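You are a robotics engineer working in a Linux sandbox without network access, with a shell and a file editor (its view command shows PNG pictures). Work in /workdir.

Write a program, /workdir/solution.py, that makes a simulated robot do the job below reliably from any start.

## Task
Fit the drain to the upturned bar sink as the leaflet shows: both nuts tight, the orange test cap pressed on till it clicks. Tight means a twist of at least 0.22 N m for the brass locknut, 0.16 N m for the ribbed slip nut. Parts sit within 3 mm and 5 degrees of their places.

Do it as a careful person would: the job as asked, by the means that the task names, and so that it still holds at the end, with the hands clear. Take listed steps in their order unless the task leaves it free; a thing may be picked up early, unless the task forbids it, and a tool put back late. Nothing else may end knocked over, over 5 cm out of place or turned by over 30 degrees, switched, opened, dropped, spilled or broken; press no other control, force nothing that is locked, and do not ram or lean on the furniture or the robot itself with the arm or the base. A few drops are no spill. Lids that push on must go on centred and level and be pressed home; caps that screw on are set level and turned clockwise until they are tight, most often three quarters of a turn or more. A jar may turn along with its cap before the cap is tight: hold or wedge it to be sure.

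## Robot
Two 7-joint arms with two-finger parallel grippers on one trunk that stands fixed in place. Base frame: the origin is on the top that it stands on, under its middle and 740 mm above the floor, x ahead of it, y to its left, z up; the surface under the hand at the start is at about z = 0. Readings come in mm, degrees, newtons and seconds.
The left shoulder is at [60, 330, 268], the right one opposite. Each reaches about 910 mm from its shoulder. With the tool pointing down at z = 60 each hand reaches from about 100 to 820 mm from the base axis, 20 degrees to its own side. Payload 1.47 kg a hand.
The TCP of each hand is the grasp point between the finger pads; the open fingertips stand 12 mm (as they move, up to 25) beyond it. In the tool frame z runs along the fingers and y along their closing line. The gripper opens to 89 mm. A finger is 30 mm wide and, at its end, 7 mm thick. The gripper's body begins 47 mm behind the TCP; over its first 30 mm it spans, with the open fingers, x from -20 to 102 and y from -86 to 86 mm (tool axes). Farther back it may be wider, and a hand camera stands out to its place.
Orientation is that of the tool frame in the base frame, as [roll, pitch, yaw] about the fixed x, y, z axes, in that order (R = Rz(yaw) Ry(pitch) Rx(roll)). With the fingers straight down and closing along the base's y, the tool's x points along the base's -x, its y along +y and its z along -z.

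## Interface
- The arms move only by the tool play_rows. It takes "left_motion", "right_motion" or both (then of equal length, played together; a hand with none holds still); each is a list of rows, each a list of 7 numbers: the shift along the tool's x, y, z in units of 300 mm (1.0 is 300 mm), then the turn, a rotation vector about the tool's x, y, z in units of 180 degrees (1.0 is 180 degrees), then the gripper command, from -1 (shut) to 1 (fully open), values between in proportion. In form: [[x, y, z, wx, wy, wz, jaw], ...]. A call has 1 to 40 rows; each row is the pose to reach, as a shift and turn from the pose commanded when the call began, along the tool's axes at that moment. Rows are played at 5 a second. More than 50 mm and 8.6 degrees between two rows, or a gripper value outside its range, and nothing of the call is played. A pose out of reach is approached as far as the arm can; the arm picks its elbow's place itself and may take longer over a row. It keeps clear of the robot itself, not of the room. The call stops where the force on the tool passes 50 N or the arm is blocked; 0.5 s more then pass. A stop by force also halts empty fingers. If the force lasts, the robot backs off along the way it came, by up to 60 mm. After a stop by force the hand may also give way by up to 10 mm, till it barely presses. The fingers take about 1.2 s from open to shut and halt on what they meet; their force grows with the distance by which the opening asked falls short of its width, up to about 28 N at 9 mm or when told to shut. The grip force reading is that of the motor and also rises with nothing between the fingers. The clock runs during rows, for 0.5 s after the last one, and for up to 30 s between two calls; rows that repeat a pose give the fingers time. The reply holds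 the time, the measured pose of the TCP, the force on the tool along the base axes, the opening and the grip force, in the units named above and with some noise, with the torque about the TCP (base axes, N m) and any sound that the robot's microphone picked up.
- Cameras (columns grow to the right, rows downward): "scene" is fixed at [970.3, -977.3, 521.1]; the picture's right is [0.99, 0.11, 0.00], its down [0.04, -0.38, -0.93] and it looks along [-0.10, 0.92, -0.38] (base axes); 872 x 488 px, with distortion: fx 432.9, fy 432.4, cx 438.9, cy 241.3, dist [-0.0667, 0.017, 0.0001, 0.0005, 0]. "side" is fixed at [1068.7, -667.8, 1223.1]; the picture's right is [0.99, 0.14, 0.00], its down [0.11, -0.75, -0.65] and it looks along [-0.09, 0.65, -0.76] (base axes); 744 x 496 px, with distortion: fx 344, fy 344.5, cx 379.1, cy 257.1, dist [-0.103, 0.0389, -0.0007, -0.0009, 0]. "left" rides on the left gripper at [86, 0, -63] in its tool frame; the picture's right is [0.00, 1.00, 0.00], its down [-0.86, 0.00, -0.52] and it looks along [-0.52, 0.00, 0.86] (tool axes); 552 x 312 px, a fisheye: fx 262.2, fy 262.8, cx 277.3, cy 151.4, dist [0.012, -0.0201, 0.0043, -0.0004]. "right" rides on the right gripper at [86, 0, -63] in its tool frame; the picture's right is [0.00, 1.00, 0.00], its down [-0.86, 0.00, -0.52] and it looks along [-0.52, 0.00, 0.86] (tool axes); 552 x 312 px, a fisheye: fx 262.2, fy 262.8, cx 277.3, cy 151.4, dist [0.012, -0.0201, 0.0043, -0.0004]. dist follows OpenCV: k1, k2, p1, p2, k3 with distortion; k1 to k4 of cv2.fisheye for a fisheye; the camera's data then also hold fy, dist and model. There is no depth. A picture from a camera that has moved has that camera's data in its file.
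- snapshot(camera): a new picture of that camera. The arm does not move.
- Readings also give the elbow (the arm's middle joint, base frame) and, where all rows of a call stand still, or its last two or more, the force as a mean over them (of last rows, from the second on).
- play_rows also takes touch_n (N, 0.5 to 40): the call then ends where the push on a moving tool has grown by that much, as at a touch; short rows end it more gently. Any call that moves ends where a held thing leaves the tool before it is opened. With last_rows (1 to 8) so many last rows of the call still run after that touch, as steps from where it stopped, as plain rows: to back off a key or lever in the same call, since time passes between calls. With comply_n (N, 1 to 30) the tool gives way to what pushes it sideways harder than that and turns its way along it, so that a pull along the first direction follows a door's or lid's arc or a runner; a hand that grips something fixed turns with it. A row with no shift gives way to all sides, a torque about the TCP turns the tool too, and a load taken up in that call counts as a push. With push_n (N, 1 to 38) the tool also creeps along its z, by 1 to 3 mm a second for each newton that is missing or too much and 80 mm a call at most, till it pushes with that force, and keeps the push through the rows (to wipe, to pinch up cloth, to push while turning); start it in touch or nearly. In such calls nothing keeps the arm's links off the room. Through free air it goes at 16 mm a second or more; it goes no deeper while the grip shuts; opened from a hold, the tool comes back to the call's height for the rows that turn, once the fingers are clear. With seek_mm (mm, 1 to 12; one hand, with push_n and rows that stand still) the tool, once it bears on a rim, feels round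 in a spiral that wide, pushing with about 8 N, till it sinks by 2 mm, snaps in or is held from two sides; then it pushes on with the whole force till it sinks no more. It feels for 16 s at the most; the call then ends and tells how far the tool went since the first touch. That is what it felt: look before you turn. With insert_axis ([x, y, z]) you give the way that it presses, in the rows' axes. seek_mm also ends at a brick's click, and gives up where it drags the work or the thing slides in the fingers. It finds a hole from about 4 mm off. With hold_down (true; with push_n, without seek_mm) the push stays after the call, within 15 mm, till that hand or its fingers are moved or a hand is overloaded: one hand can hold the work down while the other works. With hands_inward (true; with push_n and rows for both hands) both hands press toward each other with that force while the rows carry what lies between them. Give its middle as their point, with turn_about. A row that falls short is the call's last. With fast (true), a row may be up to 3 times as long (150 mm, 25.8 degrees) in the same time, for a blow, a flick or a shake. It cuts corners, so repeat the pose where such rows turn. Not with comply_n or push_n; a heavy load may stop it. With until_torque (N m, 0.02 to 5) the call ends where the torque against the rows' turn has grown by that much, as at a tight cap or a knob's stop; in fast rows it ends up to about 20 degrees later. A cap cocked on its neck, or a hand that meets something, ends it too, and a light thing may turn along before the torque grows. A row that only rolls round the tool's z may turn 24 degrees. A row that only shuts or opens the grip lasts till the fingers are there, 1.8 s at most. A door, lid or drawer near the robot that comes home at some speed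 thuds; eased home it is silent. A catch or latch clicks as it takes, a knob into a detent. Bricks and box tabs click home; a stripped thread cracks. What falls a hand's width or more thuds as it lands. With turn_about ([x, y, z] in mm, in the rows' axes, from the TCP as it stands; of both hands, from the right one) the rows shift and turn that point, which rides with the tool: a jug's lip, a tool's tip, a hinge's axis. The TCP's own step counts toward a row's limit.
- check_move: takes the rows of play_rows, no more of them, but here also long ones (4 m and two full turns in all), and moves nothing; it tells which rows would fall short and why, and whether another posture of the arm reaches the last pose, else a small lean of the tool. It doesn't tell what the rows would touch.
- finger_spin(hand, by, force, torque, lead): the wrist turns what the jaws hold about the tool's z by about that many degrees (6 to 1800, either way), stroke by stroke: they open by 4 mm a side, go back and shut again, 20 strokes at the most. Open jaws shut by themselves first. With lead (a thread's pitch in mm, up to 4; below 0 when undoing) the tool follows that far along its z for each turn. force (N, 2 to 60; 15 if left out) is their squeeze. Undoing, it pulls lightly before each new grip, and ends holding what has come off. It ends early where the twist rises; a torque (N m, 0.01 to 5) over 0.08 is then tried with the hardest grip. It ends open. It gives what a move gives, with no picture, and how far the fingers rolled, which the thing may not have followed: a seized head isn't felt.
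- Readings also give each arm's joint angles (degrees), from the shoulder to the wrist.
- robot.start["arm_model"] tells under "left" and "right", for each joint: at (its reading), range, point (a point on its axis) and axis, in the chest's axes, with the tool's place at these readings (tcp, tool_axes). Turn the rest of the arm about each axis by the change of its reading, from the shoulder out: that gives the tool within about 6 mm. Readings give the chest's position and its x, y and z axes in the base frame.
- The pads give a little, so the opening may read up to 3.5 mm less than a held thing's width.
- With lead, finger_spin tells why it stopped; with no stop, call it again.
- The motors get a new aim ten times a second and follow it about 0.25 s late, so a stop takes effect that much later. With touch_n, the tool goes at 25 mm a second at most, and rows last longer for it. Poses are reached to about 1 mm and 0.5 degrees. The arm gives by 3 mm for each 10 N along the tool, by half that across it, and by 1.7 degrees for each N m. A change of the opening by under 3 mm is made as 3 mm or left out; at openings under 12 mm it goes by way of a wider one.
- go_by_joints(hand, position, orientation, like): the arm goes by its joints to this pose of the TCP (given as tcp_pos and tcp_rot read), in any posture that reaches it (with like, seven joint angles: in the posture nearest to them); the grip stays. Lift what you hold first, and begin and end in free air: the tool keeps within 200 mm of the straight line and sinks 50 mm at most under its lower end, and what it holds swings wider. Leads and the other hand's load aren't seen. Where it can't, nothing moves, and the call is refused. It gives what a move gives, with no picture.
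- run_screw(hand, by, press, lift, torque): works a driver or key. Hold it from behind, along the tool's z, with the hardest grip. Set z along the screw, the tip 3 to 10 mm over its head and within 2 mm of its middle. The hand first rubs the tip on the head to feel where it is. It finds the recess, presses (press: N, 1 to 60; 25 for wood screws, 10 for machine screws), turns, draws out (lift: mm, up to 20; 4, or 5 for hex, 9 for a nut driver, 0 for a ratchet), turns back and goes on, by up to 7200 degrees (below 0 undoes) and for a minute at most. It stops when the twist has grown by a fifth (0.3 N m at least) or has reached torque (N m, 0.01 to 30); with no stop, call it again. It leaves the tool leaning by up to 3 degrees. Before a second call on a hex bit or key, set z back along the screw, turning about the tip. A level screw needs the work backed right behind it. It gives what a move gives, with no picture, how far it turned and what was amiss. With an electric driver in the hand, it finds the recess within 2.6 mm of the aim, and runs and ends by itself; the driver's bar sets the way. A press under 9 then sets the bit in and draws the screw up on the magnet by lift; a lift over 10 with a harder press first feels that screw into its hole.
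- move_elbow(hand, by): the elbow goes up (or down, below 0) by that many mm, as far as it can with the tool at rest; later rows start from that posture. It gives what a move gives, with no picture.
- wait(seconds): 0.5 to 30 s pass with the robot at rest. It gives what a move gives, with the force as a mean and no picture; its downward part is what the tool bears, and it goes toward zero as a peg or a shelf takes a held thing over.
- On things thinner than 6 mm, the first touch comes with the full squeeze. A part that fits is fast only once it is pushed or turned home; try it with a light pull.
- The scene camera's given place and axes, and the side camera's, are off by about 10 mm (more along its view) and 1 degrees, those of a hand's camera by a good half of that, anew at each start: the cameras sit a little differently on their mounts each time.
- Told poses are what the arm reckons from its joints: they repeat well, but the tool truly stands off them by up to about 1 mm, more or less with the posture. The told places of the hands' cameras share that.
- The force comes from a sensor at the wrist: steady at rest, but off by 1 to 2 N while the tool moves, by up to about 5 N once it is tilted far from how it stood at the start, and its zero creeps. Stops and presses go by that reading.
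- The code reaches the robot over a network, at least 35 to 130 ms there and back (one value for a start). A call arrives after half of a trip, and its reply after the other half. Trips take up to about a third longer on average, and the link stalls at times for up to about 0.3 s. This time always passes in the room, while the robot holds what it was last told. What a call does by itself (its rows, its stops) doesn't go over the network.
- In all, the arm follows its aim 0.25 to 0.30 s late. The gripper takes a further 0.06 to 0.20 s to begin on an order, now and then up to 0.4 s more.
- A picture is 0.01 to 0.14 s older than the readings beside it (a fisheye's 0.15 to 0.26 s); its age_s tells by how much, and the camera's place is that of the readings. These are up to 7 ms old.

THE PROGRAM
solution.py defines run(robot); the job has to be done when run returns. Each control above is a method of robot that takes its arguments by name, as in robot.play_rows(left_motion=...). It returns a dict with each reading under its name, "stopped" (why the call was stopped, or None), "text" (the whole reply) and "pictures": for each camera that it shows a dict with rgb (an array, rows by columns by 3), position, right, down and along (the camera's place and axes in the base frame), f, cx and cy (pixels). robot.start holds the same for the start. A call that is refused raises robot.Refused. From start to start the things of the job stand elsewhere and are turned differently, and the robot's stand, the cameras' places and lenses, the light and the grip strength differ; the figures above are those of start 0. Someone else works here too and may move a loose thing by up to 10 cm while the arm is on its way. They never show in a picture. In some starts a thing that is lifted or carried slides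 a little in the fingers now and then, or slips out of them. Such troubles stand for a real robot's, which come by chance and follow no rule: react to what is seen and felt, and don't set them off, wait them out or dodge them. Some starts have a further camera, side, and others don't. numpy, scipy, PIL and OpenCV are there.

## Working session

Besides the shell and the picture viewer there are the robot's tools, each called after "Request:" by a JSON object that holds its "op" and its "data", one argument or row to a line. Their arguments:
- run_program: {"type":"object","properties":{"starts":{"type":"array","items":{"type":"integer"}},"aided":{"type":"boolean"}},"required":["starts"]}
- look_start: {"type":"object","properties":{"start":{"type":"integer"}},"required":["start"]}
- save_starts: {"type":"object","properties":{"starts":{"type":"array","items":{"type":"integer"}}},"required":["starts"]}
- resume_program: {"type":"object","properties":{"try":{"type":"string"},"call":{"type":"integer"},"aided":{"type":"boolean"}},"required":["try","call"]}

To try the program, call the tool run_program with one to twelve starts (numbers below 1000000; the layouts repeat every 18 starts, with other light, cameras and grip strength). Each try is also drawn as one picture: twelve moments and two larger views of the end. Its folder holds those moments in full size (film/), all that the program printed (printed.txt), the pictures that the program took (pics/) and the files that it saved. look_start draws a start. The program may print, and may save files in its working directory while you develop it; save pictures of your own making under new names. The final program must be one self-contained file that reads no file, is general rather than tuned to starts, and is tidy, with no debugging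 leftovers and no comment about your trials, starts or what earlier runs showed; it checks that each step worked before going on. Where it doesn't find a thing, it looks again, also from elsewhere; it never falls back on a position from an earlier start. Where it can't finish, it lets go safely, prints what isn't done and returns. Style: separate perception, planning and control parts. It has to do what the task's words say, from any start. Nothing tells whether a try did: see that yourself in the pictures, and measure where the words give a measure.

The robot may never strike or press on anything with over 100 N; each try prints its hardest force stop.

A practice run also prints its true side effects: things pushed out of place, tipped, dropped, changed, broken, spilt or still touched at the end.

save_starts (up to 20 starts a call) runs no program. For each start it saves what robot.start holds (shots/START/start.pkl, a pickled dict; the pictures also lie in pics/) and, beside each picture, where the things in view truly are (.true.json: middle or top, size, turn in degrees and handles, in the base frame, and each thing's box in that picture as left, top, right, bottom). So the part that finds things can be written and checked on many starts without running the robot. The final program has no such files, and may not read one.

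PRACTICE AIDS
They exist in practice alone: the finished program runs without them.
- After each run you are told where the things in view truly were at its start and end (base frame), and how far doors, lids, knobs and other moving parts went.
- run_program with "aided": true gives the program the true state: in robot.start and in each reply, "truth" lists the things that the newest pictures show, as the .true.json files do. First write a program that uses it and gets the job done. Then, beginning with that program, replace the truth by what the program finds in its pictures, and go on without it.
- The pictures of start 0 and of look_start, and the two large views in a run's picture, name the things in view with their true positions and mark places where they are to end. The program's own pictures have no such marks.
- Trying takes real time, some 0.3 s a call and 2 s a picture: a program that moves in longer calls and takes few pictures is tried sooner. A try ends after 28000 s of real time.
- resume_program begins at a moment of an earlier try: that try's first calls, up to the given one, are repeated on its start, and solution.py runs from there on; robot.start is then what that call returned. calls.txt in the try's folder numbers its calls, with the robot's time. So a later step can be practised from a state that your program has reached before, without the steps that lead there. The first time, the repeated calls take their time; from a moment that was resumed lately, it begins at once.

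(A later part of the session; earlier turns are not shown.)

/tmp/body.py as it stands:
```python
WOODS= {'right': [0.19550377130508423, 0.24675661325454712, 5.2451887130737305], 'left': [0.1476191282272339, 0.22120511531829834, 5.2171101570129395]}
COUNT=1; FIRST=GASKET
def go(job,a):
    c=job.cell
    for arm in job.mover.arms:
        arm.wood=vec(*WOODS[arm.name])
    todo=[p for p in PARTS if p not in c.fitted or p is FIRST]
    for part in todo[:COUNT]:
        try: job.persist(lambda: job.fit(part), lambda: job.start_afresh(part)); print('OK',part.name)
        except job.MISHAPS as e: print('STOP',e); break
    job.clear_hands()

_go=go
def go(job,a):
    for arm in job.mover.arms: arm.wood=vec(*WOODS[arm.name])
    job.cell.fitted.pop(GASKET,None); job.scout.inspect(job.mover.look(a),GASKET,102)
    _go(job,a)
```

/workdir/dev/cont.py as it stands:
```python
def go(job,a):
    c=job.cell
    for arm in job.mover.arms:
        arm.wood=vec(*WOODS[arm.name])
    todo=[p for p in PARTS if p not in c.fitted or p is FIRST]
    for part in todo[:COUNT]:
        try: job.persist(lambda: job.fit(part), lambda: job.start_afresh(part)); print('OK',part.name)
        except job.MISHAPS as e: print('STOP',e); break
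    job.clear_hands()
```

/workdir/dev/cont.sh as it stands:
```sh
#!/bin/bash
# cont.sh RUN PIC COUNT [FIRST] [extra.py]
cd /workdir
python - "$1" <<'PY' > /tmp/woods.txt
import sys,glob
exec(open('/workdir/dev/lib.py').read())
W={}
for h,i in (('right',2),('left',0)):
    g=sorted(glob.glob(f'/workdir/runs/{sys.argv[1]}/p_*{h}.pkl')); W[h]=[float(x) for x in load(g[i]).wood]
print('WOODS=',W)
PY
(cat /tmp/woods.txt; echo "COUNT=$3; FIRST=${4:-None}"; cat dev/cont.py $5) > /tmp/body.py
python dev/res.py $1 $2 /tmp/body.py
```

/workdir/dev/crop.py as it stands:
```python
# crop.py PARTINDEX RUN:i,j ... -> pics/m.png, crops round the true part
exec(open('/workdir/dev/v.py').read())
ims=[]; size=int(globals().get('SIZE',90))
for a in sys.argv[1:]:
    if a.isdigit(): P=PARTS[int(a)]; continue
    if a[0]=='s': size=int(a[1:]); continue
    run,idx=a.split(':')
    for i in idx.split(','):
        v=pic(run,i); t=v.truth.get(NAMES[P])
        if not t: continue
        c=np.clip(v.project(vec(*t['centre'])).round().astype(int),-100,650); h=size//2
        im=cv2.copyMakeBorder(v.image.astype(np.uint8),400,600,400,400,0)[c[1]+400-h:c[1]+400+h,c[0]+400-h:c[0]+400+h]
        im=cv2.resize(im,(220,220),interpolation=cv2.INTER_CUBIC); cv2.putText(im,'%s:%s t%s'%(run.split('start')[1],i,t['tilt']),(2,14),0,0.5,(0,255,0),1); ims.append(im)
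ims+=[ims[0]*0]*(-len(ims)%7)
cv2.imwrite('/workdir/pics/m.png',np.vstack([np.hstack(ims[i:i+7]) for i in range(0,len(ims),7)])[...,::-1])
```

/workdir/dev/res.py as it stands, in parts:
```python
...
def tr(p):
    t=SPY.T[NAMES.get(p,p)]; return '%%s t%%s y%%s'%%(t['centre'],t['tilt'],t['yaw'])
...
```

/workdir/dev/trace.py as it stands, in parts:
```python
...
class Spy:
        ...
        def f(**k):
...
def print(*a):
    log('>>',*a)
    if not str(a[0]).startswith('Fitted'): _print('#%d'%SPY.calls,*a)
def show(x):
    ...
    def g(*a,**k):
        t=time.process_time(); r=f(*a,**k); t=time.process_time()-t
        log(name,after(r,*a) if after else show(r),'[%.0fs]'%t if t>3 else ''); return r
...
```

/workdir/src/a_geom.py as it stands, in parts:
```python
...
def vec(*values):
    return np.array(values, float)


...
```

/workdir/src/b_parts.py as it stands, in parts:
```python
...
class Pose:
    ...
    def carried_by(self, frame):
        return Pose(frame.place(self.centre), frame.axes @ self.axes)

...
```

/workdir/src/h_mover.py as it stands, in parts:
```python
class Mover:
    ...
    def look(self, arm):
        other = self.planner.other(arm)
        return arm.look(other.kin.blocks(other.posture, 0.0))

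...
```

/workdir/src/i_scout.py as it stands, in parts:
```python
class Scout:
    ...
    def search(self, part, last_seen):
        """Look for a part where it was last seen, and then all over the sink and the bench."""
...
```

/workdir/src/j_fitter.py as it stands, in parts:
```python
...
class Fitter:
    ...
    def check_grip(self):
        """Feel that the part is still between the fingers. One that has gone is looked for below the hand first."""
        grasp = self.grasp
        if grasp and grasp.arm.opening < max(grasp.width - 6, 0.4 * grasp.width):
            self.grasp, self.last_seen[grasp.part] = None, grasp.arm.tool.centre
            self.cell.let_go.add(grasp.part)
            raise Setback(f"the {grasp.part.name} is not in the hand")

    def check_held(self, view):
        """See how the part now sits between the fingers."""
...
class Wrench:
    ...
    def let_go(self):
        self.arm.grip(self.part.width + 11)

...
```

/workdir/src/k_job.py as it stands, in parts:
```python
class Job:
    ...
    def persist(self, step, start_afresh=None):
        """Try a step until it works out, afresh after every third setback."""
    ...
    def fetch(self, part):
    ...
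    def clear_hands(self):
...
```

```bash
cd /workdir; grep -n "p13[0-9] " runs/053_start0/log.txt | cut -c1-220 | tail -32; cat src/f_grasp.py
```

```text
520:#836 p130 1378s sight_again test cap [345.  393.7  10.3] t1.9 y0 s=1.51| err [-1.   0.7  0.3] t0 y-162.0 
521:#836 p130 1378s look_closer [345.  393.6   9.7] t0.0 y-0 
522:#836 p130 1378s nearby_grasp opt c22 [353.8 393.6  29.5] t156.0 y-180 
523:#842 p131 1384s sight_again test cap [345.1 393.5   9.7] t0.0 y-0 s=1.47| err [-0.9  0.5 -0.3] t0 y-162.0 
524:#842 p131 1384s look_closer [345.  393.6   9.7] t0.0 y-1 
525:#842 p131 1384s nearby_grasp opt c22 [353.8 393.6  29.5] t156.0 y-180 
526:#847 p131 1392s feel False left [354.2 394.1  30. ] F[ 0.2 -0.9 -0.5] w54.0 short 0.6 
527:#852 p132 1398s sight_held test cap from [ 0.3 -0.  22.3] ax22.9 to [ 0.8 -0.2 20.9] t156.9 y-180 s=1.66 ax22.4 | err [ 0.4 -0.3 -0.1] t0 
528:#855 p132 1403s    text play_rows ['heard: thud']
529:#859 p133 1409s DROPPED test cap [482.4 315.9 171.2] [480 365  19] t180 wall203
530:#859 p133 1409s >> Setback: the test cap is not in the hand.
531:#866 p133 1419s start left c15/12 q[-135  -19  128   92   15   76   -9] [603.3 316.1 279.3] t180.0 y0 
532:#868 p134 1420s find_board ([488.6 359.8  -0. ] t0.0 y90, 0.67) 
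533:#868 p134 1420s note_loose sket[ 562 -138    2]0 ring[ 567 -101    5]4 knut[ 457 -172   15]0 iece[400 211  16]93  nut[592 519   8]0  cap[475 366  12]4 
534:#869 p134 1425s start left c38/37 q[-130  -24  127  110    9   73  -38] [476.7 364.7  38.3] t159.9 y-30 
535:#872 p135 1428s sight_again test cap [478.1 366.1  18.7] t0.0 y0 s=1.61| err [-1.9  1.1 -0.3] t180 y173.0 
536:#872 p135 1428s look_closer [478.1 366.1  18.7] t0.0 y0 
537:#872 p135 1428s nearby_grasp opt c11 [481.5 364.1  37.1] t168.0 y-30 
538:#878 p136 1435s sight_again test cap [480.1 365.2  21. ] t0.5 y-0 s=1.64| err [0.1 0.2 2. ] t180 y173.0 
539:#878 p136 1435s look_closer [478.3 366.2  18.7] t0.0 y-0 
540:#878 p136 1435s nearby_grasp opt c11 [481.7 364.2  37.1] t168.0 y-30 
541:#882 p136 1443s feel False left [481.9 364.8  36.5] F[ 0.3 -0.9 -0.7] w54.3 short 0.4 
542:#887 p137 1449s sight_held test cap from [ 0.  -0.  18.2] ax-11.9 to [-0.1  0.  18. ] t165.4 y-30 s=1.48 ax-14.3 | err [-2.3  0.1  0.6] t180 
543:#888 p137 1452s start left c35/34 q[-138  -22  116  118   10   61  -56] [482.7 499.3  27.1] t165.4 y-30 
544:#890 p137 1457s feel True left [483.1 499.4  27.9] F[ 0.1 -1.  -0.2] w39.5 short 4.8 


PRE_OPEN, PINCH_OPENING = 15.0, 40.0
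TAMPS = ((44.0, 117.0), (50.0, 0.0))  # openings, and how low the spigot lets the fingertips go with each
STANDOFFS = (115.0, 50.0)
PALM = 47.0
STROKE_RESERVE = 30.0
DRAG, HANDOVER_GAP = 40.0, 70.0
WASHER_LEAN = 17.0  # with more, the fingers meet the spigot before the washer's collar is in it
SLANTS = ((50, 0), (58, 2), (42, 4), (68, 6), (80, 12), (90, 16), (100, 22), (115, 44), (130, 48))
CAMERA_PLACE, CAMERA_AXIS = vec(86, 0, -63), unit(vec(-0.52, 0, 0.86))


def leaning(yaw, lean):
    """Tool orientation with the camera on the side `yaw`, and the fingers tipped towards that side by `lean`."""
    return pointing_down(yaw) @ turn((0, lean, 0))


def view_options(target, distance, yaw, lean, freedom=30):
    """Tool poses from which the hand's camera has the target in the middle, as near to the given view as may be."""
    options = []
    for turned, tipped, nearer in itertools.product(range(-freedom, freedom + 1, 15), (0, -12, 12, -24, 24), (0, 0.12)):
        axes = leaning(yaw + turned, lean + tipped)
        tool = Pose(target - axes @ (CAMERA_PLACE + distance * (1 - nearer) * CAMERA_AXIS), axes)
        options.append(Option(0.3 * abs(turned) + 0.5 * abs(tipped) + 60 * nearer, [tool]))
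    return options


def floor_under(part, pose):
    """Height that the fingertips may go down to beside a part; astride the rings' rails that is their board."""
    level = min(LEVELS, key=lambda height: abs(height - part.shape.lowest(pose)))
    return BOARD_TOP if level == RAIL_TOP and not part.offset else level


def grasp_pose(part, pose, axes, floor):
    """Tool pose that holds the part with this orientation, and how far the fingertips then reach past its band.

    Leaning fingers meet the floor with one corner; where that leaves too little hold, the part is taken nearer to it.
    """
    band, slope = pose.place(vec(0, 0, part.band)) + part.offset * axes[:, 1], axes[2, 0]
    corner = 15.0 * abs(slope) + (part.width / 2 + 7) * abs(axes[2, 1])
    room = band[2] - corner - floor - (0.6 if part.offset else 0.0 if part in RINGS else 1.5)
    lacking = (part.overlap[1] + 1.2) * -axes[2, 2] - room
    aside = np.clip(lacking / abs(slope), 0, 7) if abs(slope) > 0.15 and pose.tilt < 60 and not part.offset else 0.0
    overlap = min(part.overlap[0], (room + aside * abs(slope)) / -axes[2, 2])
    return Pose(band - axes @ vec(-aside * np.sign(slope), 0, fingertip(part.width) - overlap), axes), overlap


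def lying_orientations(pose, slants):
    """Tool orientations that close across a lying tube, at the given angles to its axis, each with what it costs."""
    side = unit(np.cross(UP, pose.axis))
    for (slant, cost), flip in itertools.product(slants, (1, -1)):
        down = turn(side, -slant) @ -pose.axis
        yield np.column_stack([np.cross(flip * side, down), flip * side, down]), cost


def upright_orientations(cell, part, pose, across):
    """Tool orientations whose closing line is square to the part's axis, each with what it costs.

    `across` is the bearing at which the fingers had best close, if there is one.
    """
    if part.shape.flats:
        yaws = bearing(pose.axes[:, 0]) + 22.5 + np.arange(0, 360, 45)
    else:
        yaws = np.arange(0, 360, 15) + (bearing((cell.board or cell.bench).axes[:, 0]) if across is None else across)
    for yaw, lean in itertools.product(yaws, (0, 12, -12, 24, -24, 36, -36)):
        closing = unit(np.cross(-pose.axis, heading(yaw)))
        axes = np.column_stack([np.cross(closing, -pose.axis), closing, -pose.axis]) @ turn((0, lean, 0))
        askew = 0.0 if across is None else abs(wrap(yaw - 90 - across, 180))
        if axes[2, 2] < -0.72 and askew < 28:
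            yield axes, 0.9 * abs(lean) + 0.6 * askew + 40 * abs(closing[2])


def grasp_options(cell, part, across=None, failed=()):
    """Ways to take a loose part; those like the tool poses that have failed cost more."""
    pose, options = cell.loose[part], []
    lowest, pose = floor_under(part, pose), pose.turned_over() if pose.tilt > 120 else pose
    blocks = cell.part_blocks(but=part) + [cell.bowl(-10 if lowest == BOWL_TOP else 0)]
    if gap_xy(pose.centre, cell.sink.centre) > 12:
        blocks += [shape.bounds(at) for shape, at in cell.stack()]
    for axes, cost in lying_orientations(pose, SLANTS) if pose.tilt > 60 else upright_orientations(cell, part, pose, across):
        for floor in sorted({lowest, max(lowest, BOARD_TOP)}):
            tool, overlap = grasp_pose(part, pose, axes, floor)
            poses = [tool.drawn_back(distance) for distance in STANDOFFS] + [tool]
            near = blocks + (cell.board_blocks() if floor < BOARD_TOP else [])
            gap = min(hand_gap(at, part.width + PRE_OPEN, near) for at in (poses[1], tool.drawn_back(25), tool))
            repeats = sum((axes[:, 1] @ other.axes[:, 1]) ** 4 for other in failed if gap_xy(other.centre, tool.centre) < 25)
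            if overlap >= part.overlap[1] and gap > 1.5:
                options.append(Option(cost + max(15 - gap, 0) + 15 * (floor > lowest) + 40 * repeats, poses, overlap - part.overlap[1]))
                break
    return options


def drag_options(cell, part):
    """Ways to put a corner of the shut fingers in or on a part by the bowl and draw it out: above, near, down and away."""
    pose, blocks, options = cell.loose[part], [cell.bowl(), *cell.part_blocks(but=part)], []
    local = cell.sink.local(pose.centre)[:2]
    if not 0 < np.abs(local).max() - BOWL_HALF < 70 or pose.centre[2] > 50:
        return []
    out = cell.sink.axes[:, :2] @ (np.sign(local) * (np.abs(local) == np.abs(local).max()))
    slack = max(part.shape.profile[:, 0].min() - 5, 0) if pose.tilt < 60 else 0.0
    for askew, lean in itertools.product((0, 20, -20, 40, -40), (-20, -28, 40, 48)):
        axes = leaning(bearing(out) + askew + 180 * (lean > 0), lean)
        down = Pose(at_height(pose.centre, -3) - axes @ vec(-15 * np.sign(lean), 0, fingertip(0)), axes)
        near, away = down.raised(2 * pose.centre[2] + 12), Pose(down.centre + (DRAG + slack) * out, axes)
        gap = min(hand_gap(at, 0.0, blocks) for at in (near, down, away))
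        if gap > 1.5:
            options.append(Option(0.2 * abs(askew) + max(15 - gap, 0), [near.drawn_back(130), near, down, away]))
    return options


def shove_options(cell, part):
    """Ways to put the shut fingers in a ring that lies on the spigot's top and push it to the middle: as for dragging."""
    ring, options = cell.fitted[part].centre, []
    way, height = unit(at_height(cell.sink.centre - ring, 0)), SPIGOT_TOP + 1.2 + fingertip(0)
    for angle in (0, 180, 25, -25, 155, -155):
        axes = pointing_down(bearing(way) + angle)
        down, across = (Pose(at_height(point, height), axes) for point in (ring - 4 * way, cell.sink.centre + 10 * way))
        options.append(Option(0.4 * abs(wrap(angle, 180)), [down.raised(70), down.raised(15), down, across]))
    return options


def offer_options(cell, held, side):
    """Ways to hold a part out to the hand on that side, top first and away from the stack."""
    options = []
    for x, y, askew, roll in itertools.product((450, 550, 650), (-200, 0, 200), (0, -30, 30), range(0, 360, 45)):
        pose = Pose(vec(x, y, 330), frame_on(heading(90 * side + askew)) @ turn(UP, roll))
        if gap_xy(pose.centre, cell.sink.centre) > 110:
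            options.append(Option(0.1 * abs(askew) + 0.02 * abs(y), [held.carrier(pose)]))
    return options


def takeover_options(part, pose, giver):
    """Ways to take a part from its top end, the fingers between those of the hand that gives it: far, and near."""
    options = []
    for flip, lean in itertools.product((1, -1), (0, 12, 24)):
        closing = flip * unit(np.cross(pose.axis, giver.axes[:, 1]))
        axes = np.column_stack([np.cross(closing, -pose.axis), closing, -pose.axis]) @ turn((0, lean, 0))
        tool = Pose(pose.place(part.band * UP) - axes[:, 2] * (fingertip(part.width) - part.overlap[0]), axes)
        options.append(Option(0.2 * lean, [tool.drawn_back(2 * HANDOVER_GAP), tool.drawn_back(HANDOVER_GAP)]))
    return options


def lay_down_options(cell, part, held, origin):
    """Ways to lay a part on the bare bench near where it lay, turned to any side."""
    lying, options = part.flattened(origin), []
    rest = lying.centre[2] - part.shape.lowest(lying)
    for offset, angle in itertools.product(disc(380, 45), range(0, 360, 45)):
        pose = Pose(at_height(lying.centre + offset, rest), turn(UP, angle) @ lying.axes)
        if cell.is_free(pose.place(np.outer((-25, 0, 25), UP)), 42):
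            tool = held.carrier(pose)
            options.append(Option(np.linalg.norm(offset) / 4, [tool.raised(110), tool.raised(15), tool]))
    return options


def tool_holding(held, centre, yaw):
    """Tool pose that puts a part, held at `held` in the tool frame, upright at `centre`; the fingers close along yaw - 90."""
    side = unit(vec(0, 1, 0) - held.axis * held.axis[1])
    axes = turn(UP, yaw) @ np.array([np.cross(held.axis, side), -side, held.axis])
    return Pose(centre - axes @ held.centre, axes)


def lowering(cell, part, held, target, yaw):
    """Tool poses that bring a held part down on the stack: high enough to see, just over the top, and at the lowest."""
    top = cell.stack_top()
    over, near, down = (tool_holding(held, at_height(target, z), yaw) for z in (top - part.shape.low + 60, top - part.shape.low + 8, part.release[0]))
    palm = down.centre[2] + (PALM - 5) * -down.axis[2] - 20 * abs(down.axes[2, 0])
    return [over, near, down.raised(max(top - palm, 0.0) if part is SLIP_NUT else 0.0)]


def vantage(part, held, tool, point):
    """The nearest pose behind the given one from which the hand's camera sees the point past the held part."""
    back = -unit(at_height(tool.axis, 0))
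    axes = turn(np.cross(back, UP), max(130 - tool.tilt, 0)) @ tool.axes
    for distance in range(0, 240, 15):
        at = Pose(tool.centre + distance * back, axes)
        hidden = part.shape.bounds(held.carried_by(at)).hides(point, at.place(CAMERA_PLACE))
        if not hidden and unit(at.local(point) - CAMERA_PLACE) @ CAMERA_AXIS > 0.9:
            return Pose(at.centre + min(distance, 25) * back, axes)
    return tool


def place_options(cell, part, held, failed_yaws=()):
    """Ways to put a held part on the stack. Their poses: where to look from, then those of the lowering."""
    top, options = at_height(cell.sink.centre, cell.stack_top()), []
    for yaw in range(0, 360, 30):
        poses = lowering(cell, part, held, top, yaw)
        repeats = sum(abs(wrap(yaw - failed)) < 50 for failed in failed_yaws)
        if hand_gap(poses[-1], part.width, [cell.bowl()]) > 0:
            options.append(Option(20.0 * repeats, [vantage(part, held, poses[0], top), *poses]))
    return options


def probe_groups(part):
    """Where a part is tried round the aim, nearest first. Its place is less sure along the pads (x) than across them."""
    grid = 1.7 * part.play * np.array([(i + j / 2, 0.866 * j, 0) for i, j in itertools.product(range(-7, 8), repeat=2)])
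    far = np.linalg.norm(grid / vec(1.65, 1, 1), axis=1)
    grid, far = grid[np.argsort(far)], np.sort(far)
    return [grid[(far >= low) & (far < high)] for low, high in ((0, 0.1), (0, 1.5), (1.5, 2.5), (2.5, 3.4))]


def wrench_pose(part, nut, yaw):
    """Tool pose whose fingers hold a nut on the spigot."""
    thread = THREADS[part]
    axes = leaning(yaw, thread.lean)
    return Pose(nut - axes[:, 2] * (fingertip(part.width) - thread.overlap), axes)


def wrench_options(part, pose):
    """Ways to reach a nut and to turn it through a stroke. Their poses: far, near, holding, and along the stroke."""
    yaws = bearing(pose.axes[:, 0]) + 22.5 + np.arange(0, 360, 45) if part.shape.flats else np.arange(0, 360, 20)
    options = []
    for (rank, stroke), yaw in itertools.product(enumerate(THREADS[part].strokes), yaws):
        arc = [wrench_pose(part, pose.centre, yaw - angle) for angle in np.arange(0, stroke + STROKE_RESERVE + 1, 30)]
        options.append(Option(12.0 * rank, [arc[0].drawn_back(100).raised(50), arc[0].drawn_back(55), *arc], stroke))
    return options


def press_options(top):
    """Shut fingertips straight down on a point: high above it, just above it, and pressing."""
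    return [Option(0.0, [Pose(top + UP * (fingertip(0) + rise), pointing_down(yaw)) for rise in (70, 6, -15)]) for yaw in range(0, 360, 30)]


def tamp_options(cell, part, askew):
    """Fingertips astride the spigot, over a ring that is hung up: above it, near it, and down in two stages.

    One finger is best over the ring's high side, or `askew` degrees round from there.
    """
    tips = [(TAMPS[0][0], SPIGOT_TOP + 45), (TAMPS[0][0], SPIGOT_TOP + 5)]
    tips += [(opening, max(lowest, part.rest + part.shape.high - 1)) for opening, lowest in TAMPS]
    options = []
    for angle in range(0, 360, 30):
        axes = pointing_down(bearing(cell.fitted[part].axis) + 90 + askew + angle)
        poses = [Pose(at_height(cell.sink.centre, z + fingertip(opening)), axes) for opening, z in tips]
        options.append(Option(0.4 * abs(wrap(angle, 180)), poses))
    return options


def pinch_options(leaflet, shift):
    """Ways to pinch the leaflet's top edge and to slide it along that edge."""
    face, options = leaflet_face(leaflet), []
    for along, side, swing in itertools.product((-40, -100, -160), (90, -90), (0, 20, -20, 40, -40)):
        axes = face.axes @ turn(UP, side) @ turn((0, swing, 0))
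        tool = Pose(face.place(vec(0, along, 18)) - fingertip(0) * axes[:, 2], axes)
        options.append(Option(0.15 * abs(swing), [tool.drawn_back(90), tool, Pose(tool.centre + shift, axes)]))
    return options


def is_hooked(cell, kin, posture):
    """Whether the arm reaches forward over the rod behind the bench, with its elbow behind it and well short of its free end."""
    rod = cell.rail(300.0)
    elbow = (kin.balls(posture[None])[0, kin.ball_link == 2][-1] - rod.centre) @ rod.axes
    return kin.clearance(posture[None], [rod])[0] < 0 and elbow[0] < 0 and elbow[1] > 70 - rod.half[1]


def unhooking(posture):
    """Postures that lead the left arm's elbow round the rod's free end, leaning back while the shoulder swings."""
    return np.array([posture, (min(posture[0], 0), -58, 0, 120, 0, 70, 0.8 * posture[6]), (-72, -70, 0, 103, 0, 64, 0.4 * posture[6]),
                     (-105, -67, 15, 102, 0, 62, 0.2 * posture[6]), (-110, -40, 70, 105, 10, 62, 0), (-125, -22, 120, 105, 15, 60, 0)])


def leaflet_shift(cell, kin, route):
    """The least slide of the leaflet along its edge that takes it out of the route's way."""
    postures = evenly_spaced(route, 80)
    for distance in range(0, 200, 10):
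        shift = -distance * cell.leaflet.axes[:, 1]
        moved = replace(cell, leaflet=Pose(cell.leaflet.centre + shift, cell.leaflet.axes))
        if kin.gaps(postures, moved.leaflet_blocks())[:, :-1].min() > 18:
            return shift
    raise Setback("the leaflet cannot be moved out of the left arm's way")
```

```bash
cd /workdir; cat > /tmp/ho.py <<'E'
def go(job,a):
    c=job.cell; f=job.fitter
    for arm in job.mover.arms: arm.wood=vec(*WOODS[arm.name])
    part=f.grasp.part; c.let_go.add(part)
    f.check_held(job.mover.look(a)); print('held',show(f.grasp.held))
    def get():
        f.check_grip()
        if not (f.grasp or part in c.loose): job.scout.search(part,f.last_seen.get(part))
        job.fetch(part)
    job.MOST_SETBACKS=3
    job.persist(get); g=f.grasp; print('now',g.arm.name,show(g.held),show(g.held.carried_by(g.arm.tool)),tr(part))
    job.clear_hands(); job.mover.look(a); print(tr(part))
E
dev/cont.sh 053_start0 137 1 None /tmp/ho.py
```

```text
call 848
```

Request:
{"op": "resume_program", "data": {
  "try": "053_start0",
  "call": 848,
  "aided": true
}}

```text
start 0: the program ran to its end; ended at 1409 s after 19 calls; force stops 0; side effects: none; picture: runs/056_start0/film.png
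truly, at the start (base frame, mm): upturned bar sink middle [492.0, 37.0, 70.0], turned -74.0 degrees; rubber gasket middle [609.0, -223.0, 23.0], turned 101.0 degrees; friction ring middle [544.0, -308.0, 22.0], turned 101.0 degrees; tailpiece washer middle [474.0, 485.0, 6.0], turned 35.0 degrees; flanged tailpiece middle [472.0, 310.0, 47.0], turned 163.0 degrees; brass locknut middle [452.0, -255.0, 27.0], turned 101.0 degrees; ribbed slip nut middle [633.0, 443.0, 9.0], turned -54.0 degrees; test cap middle [346.0, 393.0, 10.0], turned -162.0 degrees; leaflet middle [199.0, -36.0, 133.0], turned 90.0 degrees; pipe board middle [490.0, 360.0, 15.0], turned 90.0 degrees; ring board middle [537.0, -273.0, 11.0], turned 101.0 degrees
truly, at the end (base frame, mm): upturned bar sink middle [492.0, 37.0, 70.0], turned -74.0 degrees; rubber gasket middle [562.0, -138.0, 2.0], turned 120.0 degrees; friction ring middle [567.0, -101.0, 4.0], turned -140.0 degrees; tailpiece washer middle [545.0, 83.0, 106.0], turned -27.0 degrees; flanged tailpiece middle [402.0, 202.0, 18.0], turned 87.0 degrees; brass locknut middle [457.0, -172.0, 10.0], turned -43.0 degrees; ribbed slip nut middle [592.0, 519.0, 9.0], turned -77.0 degrees; test cap middle [344.0, 396.0, 10.0], turned -161.0 degrees; pipe board middle [490.0, 360.0, 15.0], turned 90.0 degrees; ring board middle [537.0, -274.0, 11.0], turned 101.0 degrees
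#2 held [ 0.  -0.  18.2] t168.0 y-30
#2 now left [ 0.  -0.  18.2] t168.0 y-30 [367.1 393.4  58.4] t36.2 y-145 [346.0, 393.0, 10.0] t0 y-162.0
#19 [344.0, 396.0, 10.0] t0 y-161.0
```

```bash
cd /workdir; grep snapshot runs/053_start0/calls.txt | sed -n '128,146p'; ls runs | tail -3
```

```text
793 1303.0 s snapshot
799 1313.5 s snapshot
800 1313.7 s snapshot
803 1316.6 s snapshot
807 1324.9 s snapshot
810 1328.4 s snapshot
820 1343.3 s snapshot
836 1371.9 s snapshot
842 1378.1 s snapshot
848 1383.8 s snapshot
858 1397.9 s snapshot
865 1409.2 s snapshot
866 1409.4 s snapshot
875 1420.5 s snapshot
879 1428.5 s snapshot
885 1435.0 s snapshot
894 1448.7 s snapshot
054_start131
055_start130
056_start0
```

Request:
{"op": "resume_program", "data": {
  "try": "053_start0",
  "call": 894,
  "aided": true
}}

```text
start 0: the program ran to its end; ended at 1470 s after 13 calls; force stops 0; side effects: none; picture: runs/057_start0/film.png
truly, at the start (base frame, mm): upturned bar sink middle [492.0, 37.0, 70.0], turned -74.0 degrees; rubber gasket middle [609.0, -223.0, 23.0], turned 101.0 degrees; friction ring middle [544.0, -308.0, 22.0], turned 101.0 degrees; tailpiece washer middle [474.0, 485.0, 6.0], turned 35.0 degrees; flanged tailpiece middle [472.0, 310.0, 47.0], turned 163.0 degrees; brass locknut middle [452.0, -255.0, 27.0], turned 101.0 degrees; ribbed slip nut middle [633.0, 443.0, 9.0], turned -54.0 degrees; test cap middle [346.0, 393.0, 10.0], turned -162.0 degrees; leaflet middle [199.0, -36.0, 133.0], turned 90.0 degrees; pipe board middle [490.0, 360.0, 15.0], turned 90.0 degrees; ring board middle [537.0, -273.0, 11.0], turned 101.0 degrees
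truly, at the end (base frame, mm): upturned bar sink middle [492.0, 37.0, 70.0], turned -74.0 degrees; rubber gasket middle [562.0, -138.0, 2.0], turned 120.0 degrees; friction ring middle [567.0, -101.0, 4.0], turned -140.0 degrees; tailpiece washer middle [545.0, 83.0, 106.0], turned -27.0 degrees; flanged tailpiece middle [402.0, 202.0, 18.0], turned 87.0 degrees; brass locknut middle [457.0, -172.0, 10.0], turned -43.0 degrees; ribbed slip nut middle [592.0, 519.0, 9.0], turned -77.0 degrees; test cap middle [489.0, 360.0, 19.0], turned 173.0 degrees; pipe board middle [490.0, 360.0, 15.0], turned 90.0 degrees; ring board middle [537.0, -274.0, 11.0], turned 101.0 degrees
#2 held [-0.1 -0.1 18. ] t165.4 y-30
#2 now left [-0.1 -0.1 18. ] t165.4 y-30 [487.  361.1  92.9] t2.6 y-0 [489.0, 360.0, 93.0] t180 y173.0
#13 [489.0, 360.0, 19.0] t180 y173.0
```

```bash
cd /workdir; cat runs/057_start0/log.txt | cut -c1-220 | head; cat src/c_y_close.py; cat dev/v.py; python dev/crop.py 6 053_start0:131,132,135,136,137 
```

```text
#2 p1 1450s sight_held test cap from [ 0.  -0.  18.2] ax-11.9 to [-0.1 -0.1 18. ] t165.4 y-30 s=1.50 ax-14.3 | err [-2.2  0.1  0.6] t180 
#2 p1 1450s sight_held test cap from [ 0.  -0.  18.2] ax11.9 to [ 0.1 -0.1 18.7] t12.5 y-30 s=1.43 ax12.3 | err [-2.   0.1  1.2] t180 
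#2 p1 1450s >> held [-0.1 -0.1 18. ] t165.4 y-30
#2 p1 1450s >> now left [-0.1 -0.1 18. ] t165.4 y-30 [487.  361.1  92.9] t2.6 y-0 [489.0, 360.0, 93.0] t180 y173.0
#3 p1 1454s start left c1/0 q[-123  -22  120  117   12   64  -40] [490.9 358.5  40.1] t165.4 y-30 
#5 p1 1460s feel True left [490.9 358.6  36.8] F[ 0.4 -0.6 -0.3] w39.5 short 0.7 
#8 p1 1465s park True right 
#11 p1 1469s park True left 
#13 p2 1470s >> [489.0, 360.0, 19.0] t180 y173.0


def rail_bearing(view, ring):
    """The way the rails run under a ring: that of the stripes seen through its hole."""
    points = ring.centre + disc(19.0, 0.7)
    points = points[view.shows(points)]
    light = sample(view.tones, view.project(points))[:, 2]

    def striping(angle):
        bins = np.round((points - ring.centre) @ heading(angle + 90) + 20).astype(int)
        return np.sum(np.bincount(bins, light - light.mean()) ** 2 / np.maximum(np.bincount(bins), 1))

    return max(range(180), key=striping)


def likeness(shape, pose, view, colours, others=()):
    """A sighting scored by how much of the shape shows its colour, plus the agreement of its edges."""
    surface = pose.place(shape.surface(pose.local(view.frame.centre)))
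    surface = surface[unobstructed(surface, view, others)]
    outline = Outline(shape, pose, view, others)
    if len(surface) < 3 or len(outline.points) < 9:
        return Sighting(pose, 0.0)
    return Sighting(pose, float(sample(colours, view.project(surface)).mean()) + outline.agreement())


def best_fit(part, view, starts, slack, axes=np.eye(3), others=()):
    """The best fit from several starts, each a pose and a handicap for how unlikely it is."""
    colours = colour_map(view, part.colour, view.wood)

    def fitted(start, reaches):
        pose = fit(part.shape, start[0], [view], slack, others, axes, reaches=reaches)
        sighting = likeness(part.shape, pose, view, colours, others)
        return sighting.score - start[1], sighting, start

    rough = sorted((fitted(start, (4, 2.5)) for start in starts[1:]), key=lambda found: -found[0])
    starts = starts[:1] + [start for _, _, start in rough[:4]]
    return max((fitted(start, (4, 3, 2, 1.5, 1.5)) for start in starts), key=lambda found: found[0])[1]


def sight_held(part, view, held):
    """The part between the fingers. It may have slid along the pads or swung, and a ring may droop."""
    pose, closing = held.carried_by(view.tool), view.tool.axes[:, 1]
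    sideways = unit(np.cross(UP, closing))
    axes = np.column_stack([sideways, closing, np.cross(sideways, closing)])
    slides = [(x, z, 0, 0) for x in (0, -2, 2, -4, 4, -7, 7, -11, 11) for z in (0, -3, 3, -6, 6, 10)]
    slides += [(x, z, 0, angle) for x, z in ((0, 0), (0, 5), (-9, 4), (9, 4)) for angle in (-20, -10, 10, 20)]
    slides += [(x, 6, droop, angle) for x in (0, -10, 10) for droop in (-12, 12) for angle in (0, -15, 15) if part.offset]
    starts = [(pose.nudged(vec(x, 0, z, droop, angle, 0), axes), min(0.04 * abs(x), 0.2) + 0.008 * abs(z) + 0.005 * np.hypot(droop, angle))
              for x, z, droop, angle in slides]
    return best_fit(part, view, starts, (1.5 if part is TAILPIECE else 0.3, 0.7, 1.5, 1.0 if part.offset else 0.3, 3, 0.3), axes)


def sight_stack(view, cell, others=()):
    """The sink's place from the spigot and all that is on it, and how well the picture bears it out."""
    stack = Assembly([(shape, pose.within(cell.sink)) for shape, pose in cell.stack()])
    starts = [cell.sink, slide_onto(stack, cell.sink, view, 12, others)]
    poses = [fit(stack, pose, [view], (3, 3, 0.01, 0.01, 0.01, 0.01), others, reaches=(3, 2, 1.5)) for pose in starts]
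    outlines = [Outline(stack, pose, view, others) for pose in poses]
    found = [Sighting(pose, outline.agreement() if len(outline.points) > 30 else 0.0) for pose, outline in zip(poses, outlines)]
    return found[0] if found[0].score > found[1].score - 0.03 else found[1]


def sight_on_stack(part, view, cell, expected):
    """The part on the spigot: where it is expected, or hung up higher, level or aslant."""
    others = [(shape, pose) for shape, pose in cell.stack() if shape is not part.shape]
    play, handicap = (0.2, 0.2) if part is SLIP_NUT else (0.6, 0.08)
    to_top = SPIGOT_TOP - expected.centre[2]
    slants = ((0, 9.5, 18), (5, to_top - 9, 36), (7, to_top - 3, 20), (8, to_top + 2, 0)) if part in RINGS else ((0, 4, 13),)
    hung = [expected.raised(height) for height in (4, 8, 14, -5, -9)]
    hung += [expected.nudged(np.concatenate([off * heading(angle - 90) + rise * UP, tilt * heading(angle)]))
             for off, rise, tilt in slants for angle in range(0, 360, 30)]
    starts = [(expected, 0.0)] + [(pose, handicap) for pose in hung]
    return best_fit(part, view, starts, (play, play, 1.5, 1.5, 1.5, 5), others=others)


def rest_on(shape, pose, level, views, tilt_slack):
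    """The best fit among the poses that rest on a level."""
    for reaches in ((3, 2), (2, 1.5)):
        ray = pose.centre - views[-1].frame.centre
        pose = Pose(pose.centre - (shape.lowest(pose) - level) * ray / ray[2], pose.axes)
        pose = fit(shape, pose, views, (3, 3, 0.1, tilt_slack, tilt_slack, 5), reaches=reaches)
    return pose


def refine(part, pose, views, cell):
    """The pose of a loose part from close views. It most likely lies flat on one of the levels, or else leans on one."""
    shape = part.shape
    free = fit(shape, pose, views, (5, 5, 3, 5, 5, 10))
    flat, beyond = part.flattened(free), cell.beyond_board(free.centre)
    found, starts = [(free, 0.1)], [(flat, 0.05, 0.0), (free, 2.0, 0.05)]
    overhangs = 3 < np.linalg.norm(beyond) < shape.radius
    if overhangs:
        starts.append((Pose(flat.centre, turn(heading(bearing(beyond) + 90), 14) @ flat.axes), 2.0, 0.03))
    for start, tilt_slack, handicap in starts:
        levels = [level for level in LEVELS if abs(level - shape.lowest(start)) < 10]
        found += [(rest_on(shape, start, level, views, tilt_slack), handicap + 0.1 * (overhangs and level == BOARD_TOP)) for level in levels]
    scores = [agreement(shape, at, views) - handicap - 0.2 * ramp(shape.depth_in(at, cell.tops()), 1.5, 5.0) for at, handicap in found]
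    return found[np.argmax(scores)][0]


def likelier_way_up(sightings, view):
    """The best of the sightings of a cup. Its open end shows more edges than the closed one, and fainter ones."""
    return max(sightings, key=lambda seen: seen.score + 0.06 * (unit(seen.pose.centre - view.frame.centre) @ seen.pose.axis > 0.4))


def sight_again(part, view, expected, cell):
    """A loose part in a close view, looked for near where it is expected."""
    on_steel = cell.rim(300).distance(expected.centre) < 10
    colours = steel_map(view, part) if on_steel else colour_map(view, part.colour, view.wood)
    step = np.linalg.norm(expected.centre - view.frame.centre) / view.focal[0] * 1.5
    guesses = [expected, expected.reversed()] if 60 < expected.tilt < 120 else [expected]
    guesses += [best_move(part.shape, pose, view, colours, disc(24, step)).pose for pose in guesses]
    levels = [level for level in LEVELS if abs(level - part.shape.lowest(expected)) < 14]
    if levels:
        any_way = (expected.tilt > 40 or part in cell.let_go) and part is not TAILPIECE
        guesses.append(sight_at(part, view, colours, view.project(guesses[-1].centre), levels, any_way).pose)
    either_way = part in CUPS and (part in cell.let_go or expected.tilt > 40)
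    guesses += [pose.turned_over() for pose in guesses if either_way]
    found = [judge(part.shape, refine(part, pose, [view], cell), view, colours) for pose in guesses]
    return likelier_way_up(found, view) if either_way else max(found, key=lambda sighting: sighting.score)
exec(open('/workdir/dev/lib.py').read())
NAMES={GASKET:'rubber gasket',FRICTION_RING:'friction ring',LOCKNUT:'brass locknut',WASHER:'tailpiece washer',TAILPIECE:'flanged tailpiece',SLIP_NUT:'ribbed slip nut',CAP:'test cap'}
WOOD={}
def pic(run,i):
    f=glob.glob(f'/workdir/runs/{run if "_" in run else run+"*"}/p_{int(i):03d}_*.pkl')[0]; v=load(f); d=pickle.load(open(f,'rb'))
    if d.get('mount') is not None: v.remount(d['mount'])
    s=d['state']; P=lambda p:p and Pose(*p); c=Cell(P(s['bench']),P(s['leaflet']),P(s['sink']),P(s.get('board')),{PARTS[k]:P(p) for k,p in s['loose'].items()},{PARTS[k]:P(p) for k,p in s['fitted'].items()})
    g=sorted(glob.glob(f.rsplit('/',1)[0]+'/p_*'+f[-9:]))
    if d.get('mount') is not None: v.wood=WOOD.setdefault(g[0],None) if WOOD.get(g[0]) is not None else WOOD.__setitem__(g[0],load(g[2*('right' in f)]).wood) or WOOD[g[0]]
    v.cell=c; v.held=s['grasp'] and (PARTS[s['grasp'][0]],P(s['grasp'][1])); v.mount=d.get('mount'); return v
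def tpose(v,part):
    t=v.truth[NAMES[part]]; return Pose(vec(*t['centre']),turn(UP,t['yaw'])@turn((t['tilt'],0,0)))
class Dummy:
    class Refused(Exception): pass
def job_at(run,i):
    v=pic(run,i); r=Dummy(); r.start=v.read; j=Job(r); c=j.cell; c.__dict__.update(v.cell.__dict__); c.unhooked=True
    c.rail_passed=j.mover.left.kin.clearance(j.mover.left.posture[None],[c.rail(300.0)])[0]>20; return j,v
```

View /workdir/pics/m.png

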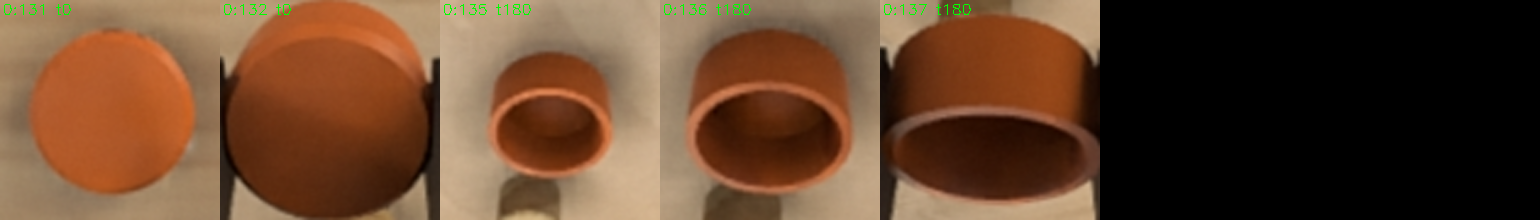

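```bash
cd /workdir; sed -n 1,285p src/b_parts.py | grep -n "Part(\|CUPS\|^class \|    def \|^def \|revolved\|Shape(" | cut -c1-260; grep -n "def sample" -A8 src/c_view.py; grep -n "tones" src/*.py | head
```

```text
3:class Shape:
7:    def __init__(self, profile, flats=0):
17:    def contains(self, points):
23:    def hides(self, points, eye):
31:    def lowest(self, pose):
34:    def bounds(self, pose):
38:    def ring(self, radius, height, angles):
48:    def depth_in(self, pose, blocks):
53:    def edges(self, eye):
75:    def surface(self, eye):
90:class Pose:
96:    def axis(self):
100:    def tilt(self):
103:    def place(self, points):
106:    def local(self, points):
109:    def nudged(self, change, axes=np.eye(3)):
113:    def raised(self, height):
116:    def drawn_back(self, distance):
119:    def reversed(self):
123:    def turned_over(self):
126:    def tilted_to(self, tilt):
129:    def within(self, frame):
132:    def carried_by(self, frame):
135:    def carrier(self, pose):
140:class Assembly:
143:    def __init__(self, members):
146:    def edges(self, eye):
158:class Block:
167:    def capsule(a, b, radius):
171:    def distance(self, points):
178:    def hides(self, points, eye):
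185:class Sheet:
188:    def __init__(self, corners, spacing):
196:    def edges(self, eye):
200:def fingertip(opening):
205:def finger_balls(opening):
215:def ring_shape(inner, outer, height, flats=0):
216:    return Shape([(inner, -height / 2), (outer, -height / 2), (outer, height / 2), (inner, height / 2)], flats)
220:class Part:
234:    def __eq__(self, other):
237:    def __hash__(self):
240:    def flattened(self, pose):
246:class Thread:
264:SPIGOT = Shape([(15.15, -43.7), (22.9, -40), (22.9, -24.3), (19.2, -20.3), (19.2, -11.9), (19.65, -11.9), (19.65, 0), (15.15, 0)])
266:GASKET = Part("rubber gasket", ring_shape(23.6, 29.8, 4), "black", 11, (6.0, -1.0), (139, 152), 102, 102, offset=24.2, play=1.4)
267:FRICTION_RING = Part("friction ring", ring_shape(23.5, 29.8, 2), "red", 60, (7.0, -1.0), (111, 124), 105, 105)
269:LOCKNUT = Part("locknut", ring_shape(23.05, 28.5, 10.8, flats=8), "brass", 57, (6.5, 0.0), (117, 124), 120.5, 111.5)
270:WASHER = Part("tailpiece washer", Shape([
273:TAILPIECE = Part("tailpiece", Shape([(14.5, -37.5), (18.9, -37.5), (18.9, -36.5), (15.75, -36.5), (15.75, 37.5), (14.5, 37.5)]),
275:SLIP_NUT = Part("slip nut", Shape([(22.2, -9.1), (23.7, -9.1), (23.7, 8.5), (16.45, 8.5), (16.45, 5.6), (22.2, 5.6)]),
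277:CAP = Part("test cap", Shape([(16.5, -9.7), (19.75, -9.7), (19.75, 8.3), (18, 10.3), (0, 10.3), (0, 7.5), (16.5, 7.5)]),
281:RINGS, CUPS = PARTS[:3], PARTS[5:]  # a cup is open at one end, and has to be the right way up
88:def sample(image, pixels):
89-    pixels = np.atleast_2d(pixels).astype(np.float32)
90-    values = cv2.remap(image, pixels.reshape(len(pixels), -1, 2), None, cv2.INTER_LINEAR, borderMode=cv2.BORDER_REPLICATE)
91-    return values.reshape(pixels.shape[:-1] + image.shape[2:])
92-
93-
94-class Outline:
95-    """The edges of a shape as they should appear in a view."""
96-
src/c_view.py:66:    def tones(self):
src/c_view.py:72:        """The tones of the bench top: the commonest among the yellower pixels before the robot."""
src/c_view.py:76:        tones = sample(self.tones, pixels)[near]
src/c_view.py:77:        tone = np.median(tones[tones[:, 1] > np.percentile(tones[:, 1], 65)], axis=0)
src/c_view.py:79:            tone = np.median(tones[np.linalg.norm((tones - tone)[:, :2], axis=1) < 0.1], axis=0)
src/c_workplace.py:9:    return np.dstack([ramp(view.tones[..., 1] - view.wood[1], -0.11, 0.0), view.open_pixels]).astype(np.float32)
src/c_workplace.py:63:        light = cv2.GaussianBlur(sample(view.tones, view.project(grid))[..., 2], (0, 0), 0.8)
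src/c_x_find.py:18:    return COLOURS[colour](*np.moveaxis(view.tones - wood, 2, 0)).astype(np.float32)
src/c_x_find.py:30:    """For each pixel, the tones of the bare wood around it."""
src/c_x_find.py:31:    change = view.tones - view.wood
```

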